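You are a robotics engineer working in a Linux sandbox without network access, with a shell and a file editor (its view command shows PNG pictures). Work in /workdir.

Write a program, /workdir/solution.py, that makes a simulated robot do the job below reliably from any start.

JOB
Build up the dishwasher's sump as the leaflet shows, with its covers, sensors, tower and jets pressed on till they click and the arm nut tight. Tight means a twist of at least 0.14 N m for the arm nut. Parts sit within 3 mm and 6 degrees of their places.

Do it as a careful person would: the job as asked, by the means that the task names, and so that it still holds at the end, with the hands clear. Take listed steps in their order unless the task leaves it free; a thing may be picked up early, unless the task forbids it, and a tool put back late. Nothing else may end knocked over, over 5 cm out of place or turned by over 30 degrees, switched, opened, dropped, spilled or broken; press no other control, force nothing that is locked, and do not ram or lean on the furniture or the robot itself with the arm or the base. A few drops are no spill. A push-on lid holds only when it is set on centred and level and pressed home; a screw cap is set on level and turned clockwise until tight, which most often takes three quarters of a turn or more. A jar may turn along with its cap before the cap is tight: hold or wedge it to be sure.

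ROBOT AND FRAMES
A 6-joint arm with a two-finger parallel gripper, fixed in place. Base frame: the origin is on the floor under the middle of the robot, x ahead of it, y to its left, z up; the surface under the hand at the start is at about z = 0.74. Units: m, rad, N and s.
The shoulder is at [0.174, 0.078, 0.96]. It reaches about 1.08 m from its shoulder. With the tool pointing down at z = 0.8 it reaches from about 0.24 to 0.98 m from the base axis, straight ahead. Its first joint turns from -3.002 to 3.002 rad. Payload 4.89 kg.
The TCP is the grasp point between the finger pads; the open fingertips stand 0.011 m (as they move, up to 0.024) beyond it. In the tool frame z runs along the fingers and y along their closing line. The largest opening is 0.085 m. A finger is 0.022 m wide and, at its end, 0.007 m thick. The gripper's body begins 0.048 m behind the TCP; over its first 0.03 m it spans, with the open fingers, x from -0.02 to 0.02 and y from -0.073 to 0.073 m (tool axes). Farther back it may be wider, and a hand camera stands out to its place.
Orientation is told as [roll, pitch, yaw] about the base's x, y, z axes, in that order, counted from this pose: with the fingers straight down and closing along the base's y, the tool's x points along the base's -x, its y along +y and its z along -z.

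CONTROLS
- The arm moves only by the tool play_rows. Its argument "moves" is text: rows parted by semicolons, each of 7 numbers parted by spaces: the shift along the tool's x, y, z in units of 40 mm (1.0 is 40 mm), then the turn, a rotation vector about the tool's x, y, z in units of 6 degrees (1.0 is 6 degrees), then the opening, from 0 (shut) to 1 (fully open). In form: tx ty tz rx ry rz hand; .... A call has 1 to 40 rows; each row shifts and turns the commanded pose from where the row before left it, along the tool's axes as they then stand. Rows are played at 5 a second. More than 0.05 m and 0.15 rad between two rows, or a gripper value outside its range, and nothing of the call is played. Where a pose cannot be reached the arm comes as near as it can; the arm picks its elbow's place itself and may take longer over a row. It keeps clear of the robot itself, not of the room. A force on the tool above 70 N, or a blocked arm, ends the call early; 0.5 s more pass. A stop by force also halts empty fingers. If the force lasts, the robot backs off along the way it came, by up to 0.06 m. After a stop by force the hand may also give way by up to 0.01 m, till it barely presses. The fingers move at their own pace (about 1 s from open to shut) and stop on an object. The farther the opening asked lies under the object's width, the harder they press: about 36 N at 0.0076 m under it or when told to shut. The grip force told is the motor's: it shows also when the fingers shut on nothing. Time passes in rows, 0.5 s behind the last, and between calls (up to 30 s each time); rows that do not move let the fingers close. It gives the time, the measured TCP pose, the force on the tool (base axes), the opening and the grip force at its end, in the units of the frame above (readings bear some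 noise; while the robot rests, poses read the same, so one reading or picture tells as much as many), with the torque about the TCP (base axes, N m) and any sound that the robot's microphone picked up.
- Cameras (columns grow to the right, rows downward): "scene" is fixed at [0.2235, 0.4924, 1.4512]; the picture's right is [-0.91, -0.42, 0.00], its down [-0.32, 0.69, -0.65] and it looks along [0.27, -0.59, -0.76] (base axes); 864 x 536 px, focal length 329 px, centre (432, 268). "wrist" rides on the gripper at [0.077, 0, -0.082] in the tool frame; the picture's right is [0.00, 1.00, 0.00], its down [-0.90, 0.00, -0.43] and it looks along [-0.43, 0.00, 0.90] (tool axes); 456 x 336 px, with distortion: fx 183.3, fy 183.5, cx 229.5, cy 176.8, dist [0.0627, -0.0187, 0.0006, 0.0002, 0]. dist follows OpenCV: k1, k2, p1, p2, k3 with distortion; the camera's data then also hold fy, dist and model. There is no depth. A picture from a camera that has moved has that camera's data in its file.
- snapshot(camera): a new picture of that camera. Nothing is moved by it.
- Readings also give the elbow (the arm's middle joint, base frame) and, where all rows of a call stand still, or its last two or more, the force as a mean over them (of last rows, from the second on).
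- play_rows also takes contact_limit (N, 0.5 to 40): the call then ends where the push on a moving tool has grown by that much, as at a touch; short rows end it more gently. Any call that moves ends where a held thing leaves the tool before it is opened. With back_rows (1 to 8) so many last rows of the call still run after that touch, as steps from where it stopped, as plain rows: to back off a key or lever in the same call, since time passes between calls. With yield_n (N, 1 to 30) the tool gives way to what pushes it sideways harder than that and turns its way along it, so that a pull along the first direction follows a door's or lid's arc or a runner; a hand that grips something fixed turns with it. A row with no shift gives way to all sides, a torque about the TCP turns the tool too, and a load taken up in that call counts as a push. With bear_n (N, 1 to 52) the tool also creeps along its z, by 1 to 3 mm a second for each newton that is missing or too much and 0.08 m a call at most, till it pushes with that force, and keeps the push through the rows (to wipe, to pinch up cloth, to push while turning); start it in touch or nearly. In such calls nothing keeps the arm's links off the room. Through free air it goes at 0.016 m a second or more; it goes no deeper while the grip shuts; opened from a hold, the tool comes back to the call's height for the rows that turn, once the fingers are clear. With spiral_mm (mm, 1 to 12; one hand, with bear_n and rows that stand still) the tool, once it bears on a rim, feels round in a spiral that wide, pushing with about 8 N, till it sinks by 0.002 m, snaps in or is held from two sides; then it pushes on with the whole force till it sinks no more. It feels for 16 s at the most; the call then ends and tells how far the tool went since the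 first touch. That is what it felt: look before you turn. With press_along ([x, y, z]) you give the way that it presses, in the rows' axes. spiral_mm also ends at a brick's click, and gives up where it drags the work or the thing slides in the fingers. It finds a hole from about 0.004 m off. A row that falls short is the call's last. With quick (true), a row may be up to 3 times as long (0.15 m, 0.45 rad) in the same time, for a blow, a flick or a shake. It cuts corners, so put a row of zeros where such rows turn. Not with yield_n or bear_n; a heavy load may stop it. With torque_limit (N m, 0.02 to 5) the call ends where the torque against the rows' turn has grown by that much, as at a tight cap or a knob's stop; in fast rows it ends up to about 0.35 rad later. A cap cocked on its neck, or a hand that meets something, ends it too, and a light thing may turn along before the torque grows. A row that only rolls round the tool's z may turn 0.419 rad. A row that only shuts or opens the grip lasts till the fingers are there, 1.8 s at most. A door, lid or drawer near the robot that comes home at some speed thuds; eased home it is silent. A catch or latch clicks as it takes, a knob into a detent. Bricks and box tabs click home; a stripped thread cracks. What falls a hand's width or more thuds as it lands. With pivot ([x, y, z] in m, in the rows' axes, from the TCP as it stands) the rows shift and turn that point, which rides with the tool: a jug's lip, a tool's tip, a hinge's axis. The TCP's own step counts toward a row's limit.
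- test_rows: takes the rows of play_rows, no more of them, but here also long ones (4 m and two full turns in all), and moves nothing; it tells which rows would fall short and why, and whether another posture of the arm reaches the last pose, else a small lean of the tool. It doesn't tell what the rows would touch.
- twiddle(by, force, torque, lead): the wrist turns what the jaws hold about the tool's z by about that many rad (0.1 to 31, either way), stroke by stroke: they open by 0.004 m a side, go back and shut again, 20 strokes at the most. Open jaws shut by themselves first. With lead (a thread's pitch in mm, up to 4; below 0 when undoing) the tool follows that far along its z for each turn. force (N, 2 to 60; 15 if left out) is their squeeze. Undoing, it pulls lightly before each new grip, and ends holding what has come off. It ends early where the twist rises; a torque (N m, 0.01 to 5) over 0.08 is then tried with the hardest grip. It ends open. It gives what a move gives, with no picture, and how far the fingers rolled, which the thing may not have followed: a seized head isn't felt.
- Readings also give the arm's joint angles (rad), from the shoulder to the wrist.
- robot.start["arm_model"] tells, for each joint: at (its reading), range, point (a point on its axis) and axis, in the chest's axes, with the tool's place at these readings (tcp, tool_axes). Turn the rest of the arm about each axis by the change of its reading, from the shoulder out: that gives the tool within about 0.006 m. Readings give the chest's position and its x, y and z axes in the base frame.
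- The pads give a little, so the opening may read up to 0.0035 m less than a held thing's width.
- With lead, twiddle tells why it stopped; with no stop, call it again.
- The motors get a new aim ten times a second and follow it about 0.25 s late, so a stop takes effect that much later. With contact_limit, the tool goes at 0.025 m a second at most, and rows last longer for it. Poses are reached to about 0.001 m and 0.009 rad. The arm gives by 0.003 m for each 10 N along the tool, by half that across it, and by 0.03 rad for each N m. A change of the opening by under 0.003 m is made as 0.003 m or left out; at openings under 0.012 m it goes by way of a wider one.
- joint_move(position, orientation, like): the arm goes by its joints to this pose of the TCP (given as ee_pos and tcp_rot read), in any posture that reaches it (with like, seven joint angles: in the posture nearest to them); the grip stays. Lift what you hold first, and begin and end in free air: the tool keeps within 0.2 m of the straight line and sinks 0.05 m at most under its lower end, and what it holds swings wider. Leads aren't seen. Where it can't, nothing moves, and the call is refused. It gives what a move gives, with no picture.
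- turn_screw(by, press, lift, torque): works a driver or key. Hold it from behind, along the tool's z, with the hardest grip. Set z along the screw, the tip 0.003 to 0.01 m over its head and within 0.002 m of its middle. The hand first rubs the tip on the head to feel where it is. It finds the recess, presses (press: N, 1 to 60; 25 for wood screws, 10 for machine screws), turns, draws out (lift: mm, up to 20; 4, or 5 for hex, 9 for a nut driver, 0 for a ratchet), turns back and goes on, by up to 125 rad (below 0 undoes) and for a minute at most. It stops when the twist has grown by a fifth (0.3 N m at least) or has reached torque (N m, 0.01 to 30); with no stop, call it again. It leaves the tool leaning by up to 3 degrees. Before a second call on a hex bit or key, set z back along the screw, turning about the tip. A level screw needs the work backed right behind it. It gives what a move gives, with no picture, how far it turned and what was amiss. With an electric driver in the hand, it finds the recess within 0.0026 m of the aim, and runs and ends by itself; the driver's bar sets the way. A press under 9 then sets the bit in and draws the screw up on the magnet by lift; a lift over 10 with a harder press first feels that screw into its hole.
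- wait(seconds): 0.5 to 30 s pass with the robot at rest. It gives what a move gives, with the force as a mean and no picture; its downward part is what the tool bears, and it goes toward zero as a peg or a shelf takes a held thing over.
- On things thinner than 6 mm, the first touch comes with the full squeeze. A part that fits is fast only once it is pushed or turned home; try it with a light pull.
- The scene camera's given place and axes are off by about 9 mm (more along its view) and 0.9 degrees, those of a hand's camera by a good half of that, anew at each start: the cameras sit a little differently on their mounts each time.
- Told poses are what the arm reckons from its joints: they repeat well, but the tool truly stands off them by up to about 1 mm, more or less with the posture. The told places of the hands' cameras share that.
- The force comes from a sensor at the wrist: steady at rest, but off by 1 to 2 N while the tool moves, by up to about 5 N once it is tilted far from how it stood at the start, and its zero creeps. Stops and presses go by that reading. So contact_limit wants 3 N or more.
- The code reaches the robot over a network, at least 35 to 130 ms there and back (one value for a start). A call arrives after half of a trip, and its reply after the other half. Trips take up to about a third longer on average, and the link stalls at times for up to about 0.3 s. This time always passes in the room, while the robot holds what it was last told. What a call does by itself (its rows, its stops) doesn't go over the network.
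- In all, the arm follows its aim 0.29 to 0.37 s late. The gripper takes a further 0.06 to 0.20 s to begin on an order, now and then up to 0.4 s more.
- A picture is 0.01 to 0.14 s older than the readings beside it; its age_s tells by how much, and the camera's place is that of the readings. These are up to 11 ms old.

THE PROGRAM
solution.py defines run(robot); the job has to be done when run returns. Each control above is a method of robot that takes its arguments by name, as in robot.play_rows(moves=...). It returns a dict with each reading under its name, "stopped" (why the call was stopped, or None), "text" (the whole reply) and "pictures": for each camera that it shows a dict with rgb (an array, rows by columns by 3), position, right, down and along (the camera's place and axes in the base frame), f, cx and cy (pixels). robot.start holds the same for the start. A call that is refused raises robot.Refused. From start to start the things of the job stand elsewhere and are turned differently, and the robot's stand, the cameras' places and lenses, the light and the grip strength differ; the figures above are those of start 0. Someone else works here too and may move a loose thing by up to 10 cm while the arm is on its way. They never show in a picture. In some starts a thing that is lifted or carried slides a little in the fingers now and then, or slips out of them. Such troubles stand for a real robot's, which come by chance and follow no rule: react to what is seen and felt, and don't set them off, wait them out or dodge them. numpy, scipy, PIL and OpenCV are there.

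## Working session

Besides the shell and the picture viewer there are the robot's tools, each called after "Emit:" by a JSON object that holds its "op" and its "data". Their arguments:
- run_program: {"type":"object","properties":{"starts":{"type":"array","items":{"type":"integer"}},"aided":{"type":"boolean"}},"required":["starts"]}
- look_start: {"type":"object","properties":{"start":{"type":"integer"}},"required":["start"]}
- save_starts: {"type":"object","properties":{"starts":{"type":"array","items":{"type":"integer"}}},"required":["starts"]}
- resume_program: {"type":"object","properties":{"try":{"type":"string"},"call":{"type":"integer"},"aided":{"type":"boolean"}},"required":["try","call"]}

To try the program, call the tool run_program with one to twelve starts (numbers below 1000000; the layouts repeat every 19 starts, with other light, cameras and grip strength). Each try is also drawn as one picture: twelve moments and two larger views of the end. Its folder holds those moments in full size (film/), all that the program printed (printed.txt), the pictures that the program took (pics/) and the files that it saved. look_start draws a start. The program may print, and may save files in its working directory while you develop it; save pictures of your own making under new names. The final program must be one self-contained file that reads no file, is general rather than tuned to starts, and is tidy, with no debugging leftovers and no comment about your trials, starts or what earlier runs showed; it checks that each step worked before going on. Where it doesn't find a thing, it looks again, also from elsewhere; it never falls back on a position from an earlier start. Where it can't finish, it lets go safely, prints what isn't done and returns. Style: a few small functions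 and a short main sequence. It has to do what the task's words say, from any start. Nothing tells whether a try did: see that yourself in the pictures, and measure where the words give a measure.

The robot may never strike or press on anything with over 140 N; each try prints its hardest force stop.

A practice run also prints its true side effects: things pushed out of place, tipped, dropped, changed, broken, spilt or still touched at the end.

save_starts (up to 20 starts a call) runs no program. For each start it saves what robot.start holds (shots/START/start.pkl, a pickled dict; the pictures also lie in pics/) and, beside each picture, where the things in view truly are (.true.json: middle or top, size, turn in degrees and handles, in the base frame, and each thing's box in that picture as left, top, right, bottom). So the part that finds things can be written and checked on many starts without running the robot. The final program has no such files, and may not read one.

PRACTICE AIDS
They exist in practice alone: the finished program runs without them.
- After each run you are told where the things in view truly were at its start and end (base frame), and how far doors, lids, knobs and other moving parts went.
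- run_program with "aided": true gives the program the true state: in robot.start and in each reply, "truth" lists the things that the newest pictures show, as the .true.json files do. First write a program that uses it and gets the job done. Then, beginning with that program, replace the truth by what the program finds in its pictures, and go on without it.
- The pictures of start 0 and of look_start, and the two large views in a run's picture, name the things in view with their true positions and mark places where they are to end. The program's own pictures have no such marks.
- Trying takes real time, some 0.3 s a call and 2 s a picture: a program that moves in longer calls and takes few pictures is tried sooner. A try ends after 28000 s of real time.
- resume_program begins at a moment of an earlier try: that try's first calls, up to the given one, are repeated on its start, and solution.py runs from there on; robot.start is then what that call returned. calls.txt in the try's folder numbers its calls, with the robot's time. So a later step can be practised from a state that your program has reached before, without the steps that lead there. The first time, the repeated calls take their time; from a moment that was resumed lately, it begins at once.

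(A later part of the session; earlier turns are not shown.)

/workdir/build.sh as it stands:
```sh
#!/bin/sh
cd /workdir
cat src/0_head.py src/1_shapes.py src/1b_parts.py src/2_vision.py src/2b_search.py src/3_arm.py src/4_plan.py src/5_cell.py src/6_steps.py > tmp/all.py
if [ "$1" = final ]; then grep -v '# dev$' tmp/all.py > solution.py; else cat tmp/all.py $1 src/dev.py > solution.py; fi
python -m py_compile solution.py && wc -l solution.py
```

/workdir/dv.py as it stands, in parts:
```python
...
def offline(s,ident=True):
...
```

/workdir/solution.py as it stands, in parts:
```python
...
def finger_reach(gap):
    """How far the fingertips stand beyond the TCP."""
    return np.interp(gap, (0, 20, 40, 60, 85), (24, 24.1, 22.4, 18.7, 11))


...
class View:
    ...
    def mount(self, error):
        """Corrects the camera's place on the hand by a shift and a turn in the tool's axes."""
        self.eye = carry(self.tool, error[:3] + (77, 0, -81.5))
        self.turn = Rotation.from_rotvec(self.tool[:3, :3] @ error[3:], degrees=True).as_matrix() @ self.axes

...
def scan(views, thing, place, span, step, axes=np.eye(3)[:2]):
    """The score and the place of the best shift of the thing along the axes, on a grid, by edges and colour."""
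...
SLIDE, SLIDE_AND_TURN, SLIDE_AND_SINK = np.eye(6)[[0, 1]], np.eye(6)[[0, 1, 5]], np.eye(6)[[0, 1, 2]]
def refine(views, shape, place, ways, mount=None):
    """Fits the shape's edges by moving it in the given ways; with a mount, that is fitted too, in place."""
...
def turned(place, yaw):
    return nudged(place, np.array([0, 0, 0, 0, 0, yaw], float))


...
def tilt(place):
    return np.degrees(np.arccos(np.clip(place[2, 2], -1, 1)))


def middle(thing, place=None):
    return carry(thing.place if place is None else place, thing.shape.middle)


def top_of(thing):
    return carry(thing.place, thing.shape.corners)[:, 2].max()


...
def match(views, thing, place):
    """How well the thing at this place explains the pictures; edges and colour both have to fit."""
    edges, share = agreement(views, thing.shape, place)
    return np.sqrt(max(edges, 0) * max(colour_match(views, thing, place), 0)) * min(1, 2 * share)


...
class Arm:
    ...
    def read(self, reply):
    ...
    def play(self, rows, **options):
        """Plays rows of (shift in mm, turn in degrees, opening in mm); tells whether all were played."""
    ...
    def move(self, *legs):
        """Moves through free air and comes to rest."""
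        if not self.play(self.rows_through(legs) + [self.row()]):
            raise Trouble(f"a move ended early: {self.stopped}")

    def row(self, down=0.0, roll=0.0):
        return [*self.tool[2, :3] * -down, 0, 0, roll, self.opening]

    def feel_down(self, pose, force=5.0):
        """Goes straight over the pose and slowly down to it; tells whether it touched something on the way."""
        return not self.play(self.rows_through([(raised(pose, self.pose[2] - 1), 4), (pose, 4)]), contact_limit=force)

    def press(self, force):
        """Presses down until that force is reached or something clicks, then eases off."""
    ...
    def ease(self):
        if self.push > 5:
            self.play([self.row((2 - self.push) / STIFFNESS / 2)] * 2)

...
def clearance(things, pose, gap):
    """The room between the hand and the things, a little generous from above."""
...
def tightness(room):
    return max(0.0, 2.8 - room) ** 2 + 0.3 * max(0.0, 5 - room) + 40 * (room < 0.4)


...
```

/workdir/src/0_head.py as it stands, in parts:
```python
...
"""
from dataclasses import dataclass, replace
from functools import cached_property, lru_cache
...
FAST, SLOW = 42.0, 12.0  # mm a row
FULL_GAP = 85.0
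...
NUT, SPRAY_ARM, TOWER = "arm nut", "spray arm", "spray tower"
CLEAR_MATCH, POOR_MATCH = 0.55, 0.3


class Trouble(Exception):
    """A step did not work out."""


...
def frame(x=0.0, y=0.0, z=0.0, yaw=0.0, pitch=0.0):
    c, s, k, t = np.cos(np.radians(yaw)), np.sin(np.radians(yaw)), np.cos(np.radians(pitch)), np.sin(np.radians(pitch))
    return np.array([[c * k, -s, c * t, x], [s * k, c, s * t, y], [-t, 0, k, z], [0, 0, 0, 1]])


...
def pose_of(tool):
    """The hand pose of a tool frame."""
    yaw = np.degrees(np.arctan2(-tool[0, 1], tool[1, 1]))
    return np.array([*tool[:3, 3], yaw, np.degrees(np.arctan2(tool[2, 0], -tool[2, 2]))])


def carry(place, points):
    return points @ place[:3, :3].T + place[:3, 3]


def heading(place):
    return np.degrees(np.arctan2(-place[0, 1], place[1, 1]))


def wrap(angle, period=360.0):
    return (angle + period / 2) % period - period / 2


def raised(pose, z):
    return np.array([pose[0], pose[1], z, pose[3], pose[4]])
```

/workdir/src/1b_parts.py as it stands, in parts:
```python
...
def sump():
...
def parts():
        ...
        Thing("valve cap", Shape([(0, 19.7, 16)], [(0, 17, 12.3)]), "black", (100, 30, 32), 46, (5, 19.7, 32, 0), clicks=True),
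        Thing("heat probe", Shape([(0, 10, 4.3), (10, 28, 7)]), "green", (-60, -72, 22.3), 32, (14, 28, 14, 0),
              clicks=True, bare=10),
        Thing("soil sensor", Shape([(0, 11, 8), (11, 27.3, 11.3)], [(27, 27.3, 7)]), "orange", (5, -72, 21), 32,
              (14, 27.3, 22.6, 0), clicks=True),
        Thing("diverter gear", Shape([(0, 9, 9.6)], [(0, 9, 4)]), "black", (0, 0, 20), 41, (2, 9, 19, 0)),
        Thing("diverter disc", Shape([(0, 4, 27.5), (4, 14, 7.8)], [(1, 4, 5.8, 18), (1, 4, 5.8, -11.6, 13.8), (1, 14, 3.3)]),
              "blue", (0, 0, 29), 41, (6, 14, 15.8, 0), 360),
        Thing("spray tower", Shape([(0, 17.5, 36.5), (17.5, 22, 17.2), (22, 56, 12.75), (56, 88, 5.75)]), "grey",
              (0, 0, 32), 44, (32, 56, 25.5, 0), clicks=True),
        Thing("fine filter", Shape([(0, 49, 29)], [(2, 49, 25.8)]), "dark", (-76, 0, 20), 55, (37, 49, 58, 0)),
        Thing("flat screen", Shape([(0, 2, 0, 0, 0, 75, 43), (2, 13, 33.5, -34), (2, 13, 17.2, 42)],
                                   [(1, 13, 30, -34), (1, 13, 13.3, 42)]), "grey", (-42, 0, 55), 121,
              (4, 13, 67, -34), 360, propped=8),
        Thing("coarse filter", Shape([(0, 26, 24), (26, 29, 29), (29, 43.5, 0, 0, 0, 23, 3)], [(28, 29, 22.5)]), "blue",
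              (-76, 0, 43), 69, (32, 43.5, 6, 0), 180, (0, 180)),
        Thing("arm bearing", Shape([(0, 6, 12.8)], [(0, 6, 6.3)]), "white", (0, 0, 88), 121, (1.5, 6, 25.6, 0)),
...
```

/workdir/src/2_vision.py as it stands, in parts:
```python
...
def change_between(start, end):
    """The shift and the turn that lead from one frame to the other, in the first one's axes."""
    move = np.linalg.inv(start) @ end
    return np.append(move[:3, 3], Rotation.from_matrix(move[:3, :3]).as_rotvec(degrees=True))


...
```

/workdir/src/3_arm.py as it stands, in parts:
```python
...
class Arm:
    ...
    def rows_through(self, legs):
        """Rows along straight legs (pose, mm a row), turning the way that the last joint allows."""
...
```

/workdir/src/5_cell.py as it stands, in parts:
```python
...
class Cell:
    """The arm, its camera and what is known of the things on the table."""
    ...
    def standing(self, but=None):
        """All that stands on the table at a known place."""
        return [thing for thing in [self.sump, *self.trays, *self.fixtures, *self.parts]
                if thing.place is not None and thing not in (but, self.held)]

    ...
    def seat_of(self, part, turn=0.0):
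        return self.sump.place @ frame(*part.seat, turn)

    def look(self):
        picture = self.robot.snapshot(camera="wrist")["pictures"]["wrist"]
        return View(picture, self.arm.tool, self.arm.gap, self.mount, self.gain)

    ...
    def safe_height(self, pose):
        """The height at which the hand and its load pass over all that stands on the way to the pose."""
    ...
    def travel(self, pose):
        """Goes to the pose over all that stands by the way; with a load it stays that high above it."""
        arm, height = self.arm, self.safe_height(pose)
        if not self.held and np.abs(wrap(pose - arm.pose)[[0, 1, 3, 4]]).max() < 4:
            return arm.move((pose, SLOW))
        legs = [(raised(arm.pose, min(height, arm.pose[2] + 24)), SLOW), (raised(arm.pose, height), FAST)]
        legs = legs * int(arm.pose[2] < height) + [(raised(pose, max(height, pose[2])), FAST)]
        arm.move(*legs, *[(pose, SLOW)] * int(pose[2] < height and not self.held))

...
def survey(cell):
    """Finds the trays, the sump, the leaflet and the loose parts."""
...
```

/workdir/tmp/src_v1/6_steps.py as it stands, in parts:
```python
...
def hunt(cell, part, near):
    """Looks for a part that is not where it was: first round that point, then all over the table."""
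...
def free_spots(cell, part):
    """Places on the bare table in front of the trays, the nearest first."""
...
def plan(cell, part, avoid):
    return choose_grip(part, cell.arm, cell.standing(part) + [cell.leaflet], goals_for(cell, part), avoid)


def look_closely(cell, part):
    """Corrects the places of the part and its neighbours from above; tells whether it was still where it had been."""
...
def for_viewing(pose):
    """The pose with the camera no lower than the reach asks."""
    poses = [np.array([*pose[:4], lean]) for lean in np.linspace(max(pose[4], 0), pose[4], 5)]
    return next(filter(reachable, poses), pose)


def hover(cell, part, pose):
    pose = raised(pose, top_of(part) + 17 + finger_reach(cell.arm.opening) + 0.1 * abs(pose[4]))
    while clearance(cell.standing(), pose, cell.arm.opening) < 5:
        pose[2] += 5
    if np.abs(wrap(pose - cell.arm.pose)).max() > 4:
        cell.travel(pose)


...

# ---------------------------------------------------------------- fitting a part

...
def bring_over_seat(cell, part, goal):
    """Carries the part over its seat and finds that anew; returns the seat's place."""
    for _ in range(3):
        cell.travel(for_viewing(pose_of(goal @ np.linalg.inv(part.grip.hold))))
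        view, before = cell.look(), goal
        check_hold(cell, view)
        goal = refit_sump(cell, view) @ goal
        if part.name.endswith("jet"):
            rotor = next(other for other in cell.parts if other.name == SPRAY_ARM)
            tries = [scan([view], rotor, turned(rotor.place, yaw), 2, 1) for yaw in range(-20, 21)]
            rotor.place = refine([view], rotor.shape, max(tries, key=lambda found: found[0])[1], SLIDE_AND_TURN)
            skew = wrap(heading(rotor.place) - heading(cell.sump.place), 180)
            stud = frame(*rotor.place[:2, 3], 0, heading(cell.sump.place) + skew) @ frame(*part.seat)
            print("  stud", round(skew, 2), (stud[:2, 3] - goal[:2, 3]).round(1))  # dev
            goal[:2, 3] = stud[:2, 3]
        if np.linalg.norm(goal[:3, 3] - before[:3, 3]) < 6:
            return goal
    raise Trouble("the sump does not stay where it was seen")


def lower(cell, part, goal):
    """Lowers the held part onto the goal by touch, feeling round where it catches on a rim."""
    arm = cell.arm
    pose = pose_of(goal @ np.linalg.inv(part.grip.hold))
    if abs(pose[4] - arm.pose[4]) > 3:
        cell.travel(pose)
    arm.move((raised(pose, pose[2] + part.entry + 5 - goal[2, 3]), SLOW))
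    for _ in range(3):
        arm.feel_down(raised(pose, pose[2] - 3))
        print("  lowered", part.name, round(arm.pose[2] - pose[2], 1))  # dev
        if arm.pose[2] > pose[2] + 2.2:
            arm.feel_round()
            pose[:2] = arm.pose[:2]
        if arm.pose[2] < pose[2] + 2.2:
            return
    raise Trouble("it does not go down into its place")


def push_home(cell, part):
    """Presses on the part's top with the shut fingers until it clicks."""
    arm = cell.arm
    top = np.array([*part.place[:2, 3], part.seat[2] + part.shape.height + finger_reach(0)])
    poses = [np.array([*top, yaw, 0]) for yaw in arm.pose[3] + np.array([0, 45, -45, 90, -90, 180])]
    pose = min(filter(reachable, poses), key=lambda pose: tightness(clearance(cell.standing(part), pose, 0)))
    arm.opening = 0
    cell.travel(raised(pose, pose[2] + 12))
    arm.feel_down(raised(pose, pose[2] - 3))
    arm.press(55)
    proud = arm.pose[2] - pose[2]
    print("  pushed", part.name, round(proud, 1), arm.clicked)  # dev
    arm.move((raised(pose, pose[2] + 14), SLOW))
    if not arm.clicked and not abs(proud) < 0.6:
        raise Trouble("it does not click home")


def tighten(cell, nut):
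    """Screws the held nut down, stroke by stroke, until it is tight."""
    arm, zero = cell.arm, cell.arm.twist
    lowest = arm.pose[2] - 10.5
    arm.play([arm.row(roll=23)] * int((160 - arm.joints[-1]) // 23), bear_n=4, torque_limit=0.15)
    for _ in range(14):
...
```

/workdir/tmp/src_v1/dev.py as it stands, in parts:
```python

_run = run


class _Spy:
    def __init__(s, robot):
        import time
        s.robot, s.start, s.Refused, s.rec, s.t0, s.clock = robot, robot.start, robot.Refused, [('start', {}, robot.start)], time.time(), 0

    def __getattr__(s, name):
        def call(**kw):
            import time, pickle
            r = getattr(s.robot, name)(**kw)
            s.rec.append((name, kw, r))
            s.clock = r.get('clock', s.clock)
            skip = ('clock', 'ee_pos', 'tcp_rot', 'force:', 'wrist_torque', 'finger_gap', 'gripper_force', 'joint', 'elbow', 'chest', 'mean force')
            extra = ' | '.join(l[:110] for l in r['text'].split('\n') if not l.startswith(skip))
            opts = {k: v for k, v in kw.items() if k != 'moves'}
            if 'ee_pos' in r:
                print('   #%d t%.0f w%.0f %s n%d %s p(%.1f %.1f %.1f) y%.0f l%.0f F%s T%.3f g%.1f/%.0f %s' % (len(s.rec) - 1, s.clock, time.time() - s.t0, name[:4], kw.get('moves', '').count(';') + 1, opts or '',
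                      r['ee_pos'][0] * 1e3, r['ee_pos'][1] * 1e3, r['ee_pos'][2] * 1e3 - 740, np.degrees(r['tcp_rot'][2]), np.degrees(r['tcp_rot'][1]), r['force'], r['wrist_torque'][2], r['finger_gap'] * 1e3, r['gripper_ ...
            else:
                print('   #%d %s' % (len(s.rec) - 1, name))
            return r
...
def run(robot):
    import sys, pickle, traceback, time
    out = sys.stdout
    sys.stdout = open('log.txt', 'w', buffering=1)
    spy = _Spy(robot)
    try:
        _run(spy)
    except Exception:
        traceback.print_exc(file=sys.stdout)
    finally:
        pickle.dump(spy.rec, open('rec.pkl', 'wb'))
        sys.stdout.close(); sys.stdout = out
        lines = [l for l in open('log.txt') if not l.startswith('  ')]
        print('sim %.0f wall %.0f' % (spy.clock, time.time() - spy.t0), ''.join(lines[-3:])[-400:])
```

```bash
cd /workdir && python - <<'E'
def sub(f,a,b):
    s=open(f).read(); assert s.count(a)==1,(f,a,s.count(a)); open(f,'w').write(s.replace(a,b))
sub('src/0_head.py','''def raised(pose, z):''','''def apart(pose, other):
    return np.abs(np.append(pose[:3] - other[:3], wrap(pose[3:] - other[3:])))


def raised(pose, z):''')
sub('src/5_cell.py','np.abs(wrap(pose - arm.pose)[[0, 1, 3, 4]]).max() < 4','apart(pose, arm.pose)[[0, 1, 3, 4]].max() < 4')
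s=open('src/6_steps.py').read()
a=s.index('def hover('); 
s=s[:a]+'''def clear_above(cell, part, pose):
    """The pose, raised till the fingers can open and shut freely over the part."""
    pose = raised(pose, top_of(part) + 35 + 0.1 * abs(pose[4]))
    while min(clearance(cell.standing(), pose, gap) for gap in (20, 45, 65, 85)) < 5:
        pose[2] += 4
    return pose


def hover(cell, part, pose):
    pose = clear_above(cell, part, pose)
    if apart(pose, cell.arm.pose).max() > 4:
        cell.travel(pose)


def approach(cell, part, avoid):
    """Hovers over the part until it is seen lying still under the hand; returns the grip for it."""
    for _ in range(6):
        grip = plan(cell, part, avoid) if tilt(part.place) < 20 else None
        cell.arm.opening = max(grip.opening, 45) if grip else FULL_GAP
        hover(cell, part, for_viewing(grip.pose if grip else np.array([*middle(part), 35, 0])))
        if look_closely(cell, part):
            grip = plan(cell, part, avoid)
            if not grip:
                raise Trouble("the hand has no room to take it")
            hover(cell, part, grip.pose)
            return grip
    raise Trouble("it does not stay where it was seen")


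def holds(arm, part):
    return -4.2 < arm.gap - part.grip.width < 2.5


def squeeze(arm, part):
    arm.grip(part.grip.width - (12 if part.clicks or part.name == NUT or part.shape.radius > 60 else 6))


def take(cell, part, grip):
    arm, part.grip = cell.arm, grip
    if arm.opening != grip.opening:
        arm.grip(grip.opening)
    for force in (6, 8):
        if not arm.feel_down(grip.pose, force) or arm.pose[2] < grip.pose[2] + 2:
            break
    else:
        raise Trouble("the fingers met something on the way down")
    squeeze(arm, part)
    if not holds(arm, part):
        raise Trouble("the fingers did not get hold of it")
    cell.held = part
    grip.hold[:3, 3] += (grip.pose[:3] - arm.pose[:3]) @ arm.tool[:3, :3] * (1, 0, 1)


def let_go(cell):
    """Opens the fingers a little and draws them up off the part."""
    arm, part = cell.arm, cell.held
    part.place, cell.held = arm.tool @ part.grip.hold, None
    arm.ease()
    arm.grip(part.grip.width + 7)
    arm.move((clear_above(cell, part, arm.pose), SLOW))


'''+s[s.index('# ---------------------------------------------------------------- fitting a part'):]
a=s.index('def lower(')
s=s[:a]+'''def lower(cell, part, goal):
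    """Lowers the held part onto the goal by touch, trying round about where it catches on a rim."""
    arm = cell.arm
    pose, guided = pose_of(goal @ np.linalg.inv(part.grip.hold)), part.entry - goal[2, 3]
    if abs(pose[4] - arm.pose[4]) > 3:
        cell.travel(pose)
    height, bottom = pose[2] + guided + 5, pose[2] + (-3 if part.clicks or part.name == NUT else 0.7)
    for shift in ROUND_ABOUT:
        aim = np.array([*carry(frame(*pose[:4]), np.array([*shift, 0])), *pose[3:]])
        arm.move(*[(raised(arm.pose, height), SLOW)] * int(arm.pose[2] < height), (raised(aim, height), SLOW))
        for force in (5, 8, 12):
            touched = arm.feel_down(raised(aim, bottom), force)
            print("  lowered", part.name, shift, force, round(arm.pose[2] - pose[2], 1))  # dev
            if not touched or arm.pose[2] < pose[2] + 2.2:
                break
        if part.clicks and arm.pose[2] < pose[2] + guided - 1:
            arm.press(25)
        if arm.clicked or arm.pose[2] < pose[2] + np.clip(guided - 4, 2.2, 6):
            return
        height = arm.pose[2] + 3.5
    raise Trouble("it does not go down into its place")


def push_home(cell, part):
    """Presses on the top of the part, or of what is on it, with the shut fingers; tells whether it clicked."""
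    arm, nut = cell.arm, cell.part(NUT)
    cap = nut if part.name == TOWER and nut.fitted else part
    top = np.array([*cap.place[:2, 3], top_of(cap) + finger_reach(0)])
    poses = [np.array([*top, yaw, 0]) for yaw in arm.pose[3] + np.array([0, 45, -45, 90, -90, 180])]
    pose = min(filter(reachable, poses), key=lambda pose: tightness(clearance(cell.standing(cap), pose, 0)))
    arm.opening, arm.clicked = 0, False
    cell.travel(raised(pose, pose[2] + 14))
    arm.feel_down(raised(pose, pose[2] - 4))
    if arm.pose[2] > pose[2] - 3.5:
        arm.press(58)
    print("  pushed", part.name, round(arm.pose[2] - pose[2], 1), arm.clicked)  # dev
    arm.move((clear_above(cell, cap, pose), SLOW))
    return arm.clicked


def mend(cell):
    """Presses home again what was heard to pop off: the tower first, then the parts nearest to the hand."""
    arm = cell.arm
    for _ in range(3):
        if arm.popped:
            arm.popped = False
            suspects = [part for part in cell.parts if part.fitted and part.clicks]
            suspects.sort(key=lambda part: np.linalg.norm(middle(part) - arm.pose[:3]) * (part.name != TOWER))
            if not any(push_home(cell, part) for part in suspects):
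                print("Something popped, but nothing clicked when it was pressed.")


def tighten(cell, nut):
    """Screws the held nut down, stroke by stroke, until it is tight."""
    arm, zero = cell.arm, cell.arm.twist
    lowest = arm.pose[2] - 10.5
    arm.play([arm.row(roll=23)] * int((160 - arm.joints[-1]) // 23), bear_n=4, torque_limit=0.15)
    for _ in range(12):
        while (arm.stopped or abs(arm.twist - zero) > 0.1) and abs(arm.twist - zero) < 0.24 and arm.joints[-1] < 155:
            arm.play([arm.row(roll=3)] * 2)
        if abs(arm.twist - zero) >= 0.24:
            return True
        if arm.popped:
            arm.clicked = False
            arm.press(45)
            arm.popped = not arm.clicked
        arm.grip(nut.grip.width + 10)
        arm.play([arm.row(roll=-23)] * int((arm.joints[-1] + 165) // 23))
        zero = arm.twist
        squeeze(arm, nut)
        sink = np.clip((arm.pose[2] - lowest) / 13, 0, 23 / 180)
        arm.play([arm.row((0, 0, -sink), 23)] * 13, torque_limit=0.15)
    return False


def sits_right(cell, part, doubt):
    """Looks whether the part is in its seat and turned the right way; in doubt, only a clear sight will do."""
    view = cell.look()
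    seat = min((cell.seat_of(part, turn) for turn in range(0, 360, part.period or 360)),
               key=lambda seat: abs(wrap(heading(seat) - heading(part.place))))
    tries = [scan([view], part, turned(seat, yaw), 4, 1) for yaw in (range(-12, 13, 3) if part.period else [0])]
    place = refine([view], part.shape, max(tries, key=lambda found: found[0])[1], SLIDE_AND_TURN if part.period else SLIDE)
    score, off = match([view], part, place), change_between(seat, place)
    print("  seated", part.name, round(score, 2), off[[0, 1, 5]].round(1), doubt)  # dev
    right = np.hypot(*off[:2]) < 2.4 and abs(off[5]) < 4.2
    right = right and score > 0.33 if doubt else score > 0.12 and (right or score < 0.45)
    part.place = turned(seat, off[5]) if right else place
    return right


def fit(cell, part, goal):
    """Sets the held part into its seat and makes it fast there."""
    arm = cell.arm
    goal = bring_over_seat(cell, part, goal)
    arm.clicked = False
    lower(cell, part, goal)
    proud = (arm.tool @ part.grip.hold)[2, 3] - goal[2, 3]
    tight = part.name == NUT and tighten(cell, part)
    let_go(cell)
    if part.name == NUT:
        part.place, part.fitted = frame(z=-9.5) @ goal, tight
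        if not tight:
            raise Failure("the nut does not come tight")
    elif part.clicks and arm.clicked:
        part.place, part.fitted = goal, True
    else:
        settle(cell, part, proud > 2.5)


def settle(cell, part, doubt):
    """Counts the part as fitted if it is seen in its seat and, where it has to, clicks home there."""
    if not sits_right(cell, part, doubt and not part.clicks):
        raise Trouble("it does not sit right")
    if part.clicks and not push_home(cell, part):
        raise Trouble("it does not click home")
    part.fitted = True


def set_aside(cell, part, goal):
    pose = pose_of(goal @ np.linalg.inv(part.grip.hold))
    cell.travel(pose)
    cell.arm.move((raised(pose, pose[2] + 12), SLOW))
    cell.arm.feel_down(raised(pose, pose[2] - 4), 4)
    let_go(cell)
    part.place = goal


def recover(cell, part):
    """Gets the hand free and empty after a step that failed."""
    arm = cell.arm
    arm.ease()
    if cell.held and holds(arm, part):
        part.place = arm.tool @ part.grip.hold
        return set_aside(cell, part, frame(*free_spots(cell, part)[0], 0, heading(part.place)))
    if cell.held:
        part.place, cell.held = None, None
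    arm.grip(max(arm.opening, arm.gap + 6))
    arm.move((raised(arm.pose, arm.pose[2] + 30), SLOW))


def install(cell, part):
    """Takes the part and fits it, trying anew after whatever goes wrong."""
    avoid, near = [], None
    for _ in range(8):
        grip = None
        try:
            if near is not None:
                recover(cell, part)
            if part.place is None:
                hunt(cell, part, near)
            near = None
            grip = approach(cell, part, avoid)
            print("  grip", part.name, grip.pose.round(1), grip.opening, grip.home, pose_of(grip.goal @ np.linalg.inv(grip.hold)).round(), grip.hold[:3, 3].round(1))  # dev
            take(cell, part, grip)
            (fit if grip.home else set_aside)(cell, part, grip.goal)
        except Trouble as trouble:
            print(f"{part.name}: {trouble}")
            avoid += [grip.pose[3]] if grip and not cell.held else []
            near = cell.arm.pose[:3]
        if part.fitted:
            return mend(cell)
    raise Failure(f"the {part.name} could not be fitted")


def withdraw(cell):
    """Lets go of what is held, on the table if it is loose, and takes the hand up out of the way."""
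    if cell.held:
        recover(cell, cell.held)
    cell.arm.move((raised(cell.arm.pose, max(cell.arm.pose[2], 230)), 2 * SLOW))


def run(robot):
    cell = Cell(robot)
    try:
        survey(cell)
        for part in cell.parts:
            install(cell, part)
        print("The sump is built up.")
    except (Trouble, Failure, robot.Refused) as trouble:
        print(f"Stopped: {trouble}. Not fitted: {', '.join(part.name for part in cell.parts if not part.fitted)}.")
    with suppress(Trouble, robot.Refused):
        withdraw(cell)
'''
open('src/6_steps.py','w').write(s)
sub('src/0_head.py','from dataclasses','from contextlib import suppress\nfrom dataclasses')
sub('src/0_head.py','''    """A step did not work out."""
''','''    """A step did not work out and may be tried anew."""


class Failure(Exception):
    """The job can't be finished."""
''')
sub('src/0_head.py','CLEAR_MATCH, POOR_MATCH = 0.55, 0.3','''CLEAR_MATCH, POOR_MATCH = 0.55, 0.3
ROUND_ABOUT = [(0, 0), (1.7, 0), (-1.7, 0), (0, 1.6), (0, -1.6), (3.4, 0), (-3.4, 0), (5, 0), (-5, 0)]''')
sub('src/6_steps.py','rotor = next(other for other in cell.parts if other.name == SPRAY_ARM)','rotor = cell.part(SPRAY_ARM)')
sub('src/1b_parts.py','(56, 88, 5.75)','(56, 88.4, 5.75)')
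s=open('src/dev.py').read()
s=s.replace("s.rec.append((name, kw, r))","s.rec.append((name, kw, r))\n            if name == 'snapshot' and _cells: s.states[len(s.rec) - 1] = _state()")
s=s.replace("s.robot, s.start, s.Refused,","s.states = {}\n        s.robot, s.start, s.Refused,")
s=s.replace("pickle.dump(spy.rec, open('rec.pkl', 'wb'))","pickle.dump(spy.rec, open('rec.pkl', 'wb')); pickle.dump(spy.states, open('states.pkl', 'wb'))")
s=s.replace("_run = run\n",'''_run = run
np.set_printoptions(suppress=True, legacy='1.25')
_cells, _init = [], Cell.__init__


def _new(self, robot):
    _init(self, robot); _cells.append(self)


Cell.__init__ = _new


def _state():
    c = _cells[-1]
    return dict(mount=c.mount.copy(), gain=c.gain.copy(), sump=c.sump.place, trays=[t.place for t in c.trays], fixtures=[t.place for t in c.fixtures],
                leaflet=c.leaflet and (c.leaflet.place, c.leaflet.shape.prisms), parts={p.name: (p.place, p.fitted) for p in c.parts},
                held=c.held and (c.held.name, c.held.grip.hold.copy(), c.held.grip.width))
''')
s=s.replace("''.join(lines[-3:])[-400:]","''.join(lines[-6:])[-500:]")
open('src/dev.py','w').write(s)
E
./build.sh && python -m pyflakes solution.py 2>&1 | head; cat tmp/plan.py
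```

```text
1458 solution.py
python3.13: No module named pyflakes
exec(open('/workdir/dv.py').read())
for s in map(int,sys.argv[1:]):
    t0=time.time(); cell,V,S,T=offline(s); T['spray arm']=T.get('short spray arm'); out=['%.0fs'%(time.time()-t0)]
    for p in cell.parts:
        t0=time.time(); t=T.get(p.name)
        try:
            if p.place is None: raise Trouble('none')
            e=np.hypot(*(carry(p.place,np.array([0,0,p.shape.height/2]))[:2]-np.array(t['centre'][:2])*1000)) if t else 0
            g=plan(cell,p,[])
            if not g: raise Trouble('no room T%.0f'%tilt(p.place))
            put=pose_of(g.goal@np.linalg.inv(g.hold)); th=cell.standing(p)+[cell.leaflet]; c=clearance(th+[p],g.pose,g.opening),clearance(th,put,g.width+6)
            if g.pose[4] or not g.home or min(c)<2 or e>2.5 or tilt(p.place)>1 or g.opening-g.width<10: out.append('%s e%.0f T%.0f y%.0f l%.0f o%.0f>y%.0f l%.0f %sc%.1f/%.1f %.1fs'%(p.name,e,tilt(p.place),g.pose[3],g.pose[4],g.opening-g.width,put[3],put[4],'' if g.home else 'SPOT ',*c,time.time()-t0))
        except Trouble as e: out.append(p.name+' '+str(e))
        p.place=cell.seat_of(p); p.fitted=True
    print(s,' | '.join(out),flush=True)
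```

```bash
cd /workdir && python - <<'E'
def sub(f,a,b):
    s=open(f).read(); assert s.count(a)==1,(f,a,s.count(a)); open(f,'w').write(s.replace(a,b))
sub('src/6_steps.py','''    proud = (arm.tool @ part.grip.hold)[2, 3] - goal[2, 3]
    tight = part.name == NUT and tighten(cell, part)
    let_go(cell)
    if part.name == NUT:
        part.place, part.fitted = frame(z=-9.5) @ goal, tight
        if not tight:
            raise Failure("the nut does not come tight")
    elif part.clicks and arm.clicked:
        part.place, part.fitted = goal, True
    else:
        settle(cell, part, proud > 2.5)
''','''    if part.name == NUT:
        cell.held = None
        tighten(arm, part)
    let_go(cell, part)
    if part.name == NUT:
        part.fitted = True
    elif part.clicks and arm.clicked:
        part.place, part.fitted = goal, True
    else:
        settle(cell, part, part.place[2, 3] > goal[2, 3] + 2.5)
''')
sub('src/6_steps.py','''def tighten(cell, nut):
    """Screws the held nut down, stroke by stroke, until it is tight."""
    arm, zero = cell.arm, cell.arm.twist
    lowest = arm.pose[2] - 10.5
''','''def tighten(arm, nut):
    """Screws the held nut down, stroke by stroke, until it is tight."""
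    zero, lowest = arm.twist, arm.pose[2] - 10.5
''')
sub('src/6_steps.py','''>= 0.24:
            return True''','''>= 0.24:
            return''')
sub('src/6_steps.py','''torque_limit=0.15)
    return False''','''torque_limit=0.15)
    raise Failure("the nut does not come tight")''')
sub('src/6_steps.py','''def let_go(cell):
    """Opens the fingers a little and draws them up off the part."""
    arm, part = cell.arm, cell.held
''','''def let_go(cell, part):
    """Opens the fingers a little and draws them up off the part."""
    arm = cell.arm
''')
sub('src/6_steps.py','''4), 4)
    let_go(cell)''','''4), 4)
    let_go(cell, part)''')
sub('src/6_steps.py','''def recover(cell, part):
    """Gets the hand free and empty after a step that failed."""
    arm = cell.arm
    arm.ease()
    if cell.held and holds(arm, part):''','''def recover(cell):
    """Gets the hand free and empty after a step that failed."""
    arm, part = cell.arm, cell.held
    arm.ease()
    if part and holds(arm, part):''')
sub('src/6_steps.py','''    if cell.held:
        part.place, cell.held = None, None''','''    if part:
        part.place, cell.held = None, None''')
sub('src/6_steps.py','''                recover(cell, part)''','''                recover(cell)''')
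sub('src/6_steps.py','''def withdraw(cell):
    """Lets go of what is held, on the table if it is loose, and takes the hand up out of the way."""
    if cell.held:
        recover(cell, cell.held)
    cell.arm.move((raised(cell.arm.pose, max(cell.arm.pose[2], 230)), 2 * SLOW))


''','')
sub('src/6_steps.py','''        withdraw(cell)
''','''        recover(cell)
        cell.arm.move((raised(cell.arm.pose, max(cell.arm.pose[2], 230)), 2 * SLOW))
''')
E
./build.sh && python tmp/plan.py 2 4 && cat > tmp/t1.py <<'E'
exec(open('dv.py').read())
cell,V,S,T=offline(2)
p=cell.part('spray tower'); g=plan(cell,p,[]); print(g.pose, cell.safe_height(g.pose), clear_above(cell,p,g.pose))
cell.held=p; p.grip=g; t=time.time(); print(cell.safe_height(pose_of(g.goal@np.linalg.inv(g.hold))),time.time()-t)
a=cell.arm; print(np.round(a.rows_through([(g.pose,FAST)])[:2],2), a.row((0,0,-1),23), a.row())
E
python tmp/t1.py
```

```text
1450 solution.py
2 9s | heat probe e2 T90 y72 l55 o13>y70 l-35 c2.4/5.5 3.8s | spray arm e1 T0 y1 l0 o6>y85 l0 c3.3/16.7 0.1s
4 10s | heat probe e1 T90 y-47 l-40 o13>y-63 l50 c2.2/4.4 3.6s | fine filter e0 T0 y0 l-10 o13>y-3 l-10 c44.3/3.2 0.1s | flat screen e1 T0 y-105 l30 o13>y-108 l30 c4.0/5.5 0.2s | spray arm e1 T0 y-165 l40 o13>y-78 l40 c3.8/15.4 0.1s
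[816.21 -48.5   59.63   0.     0.  ] 115.4 [816.21 -48.5  127.4    0.     0.  ]
122.63249999999996 0.0009143352508544922
[[-29.57 -21.89  17.24   0.     0.     0.    85.  ]
 [-29.57 -21.89  17.24   0.     0.     0.    85.  ]] [np.float64(0.0), np.float64(0.0), np.float64(1.0), 0, 0, 23, 85.0] [np.float64(0.0), np.float64(0.0), np.float64(0.0), 0, 0, 0.0, 85.0]
```

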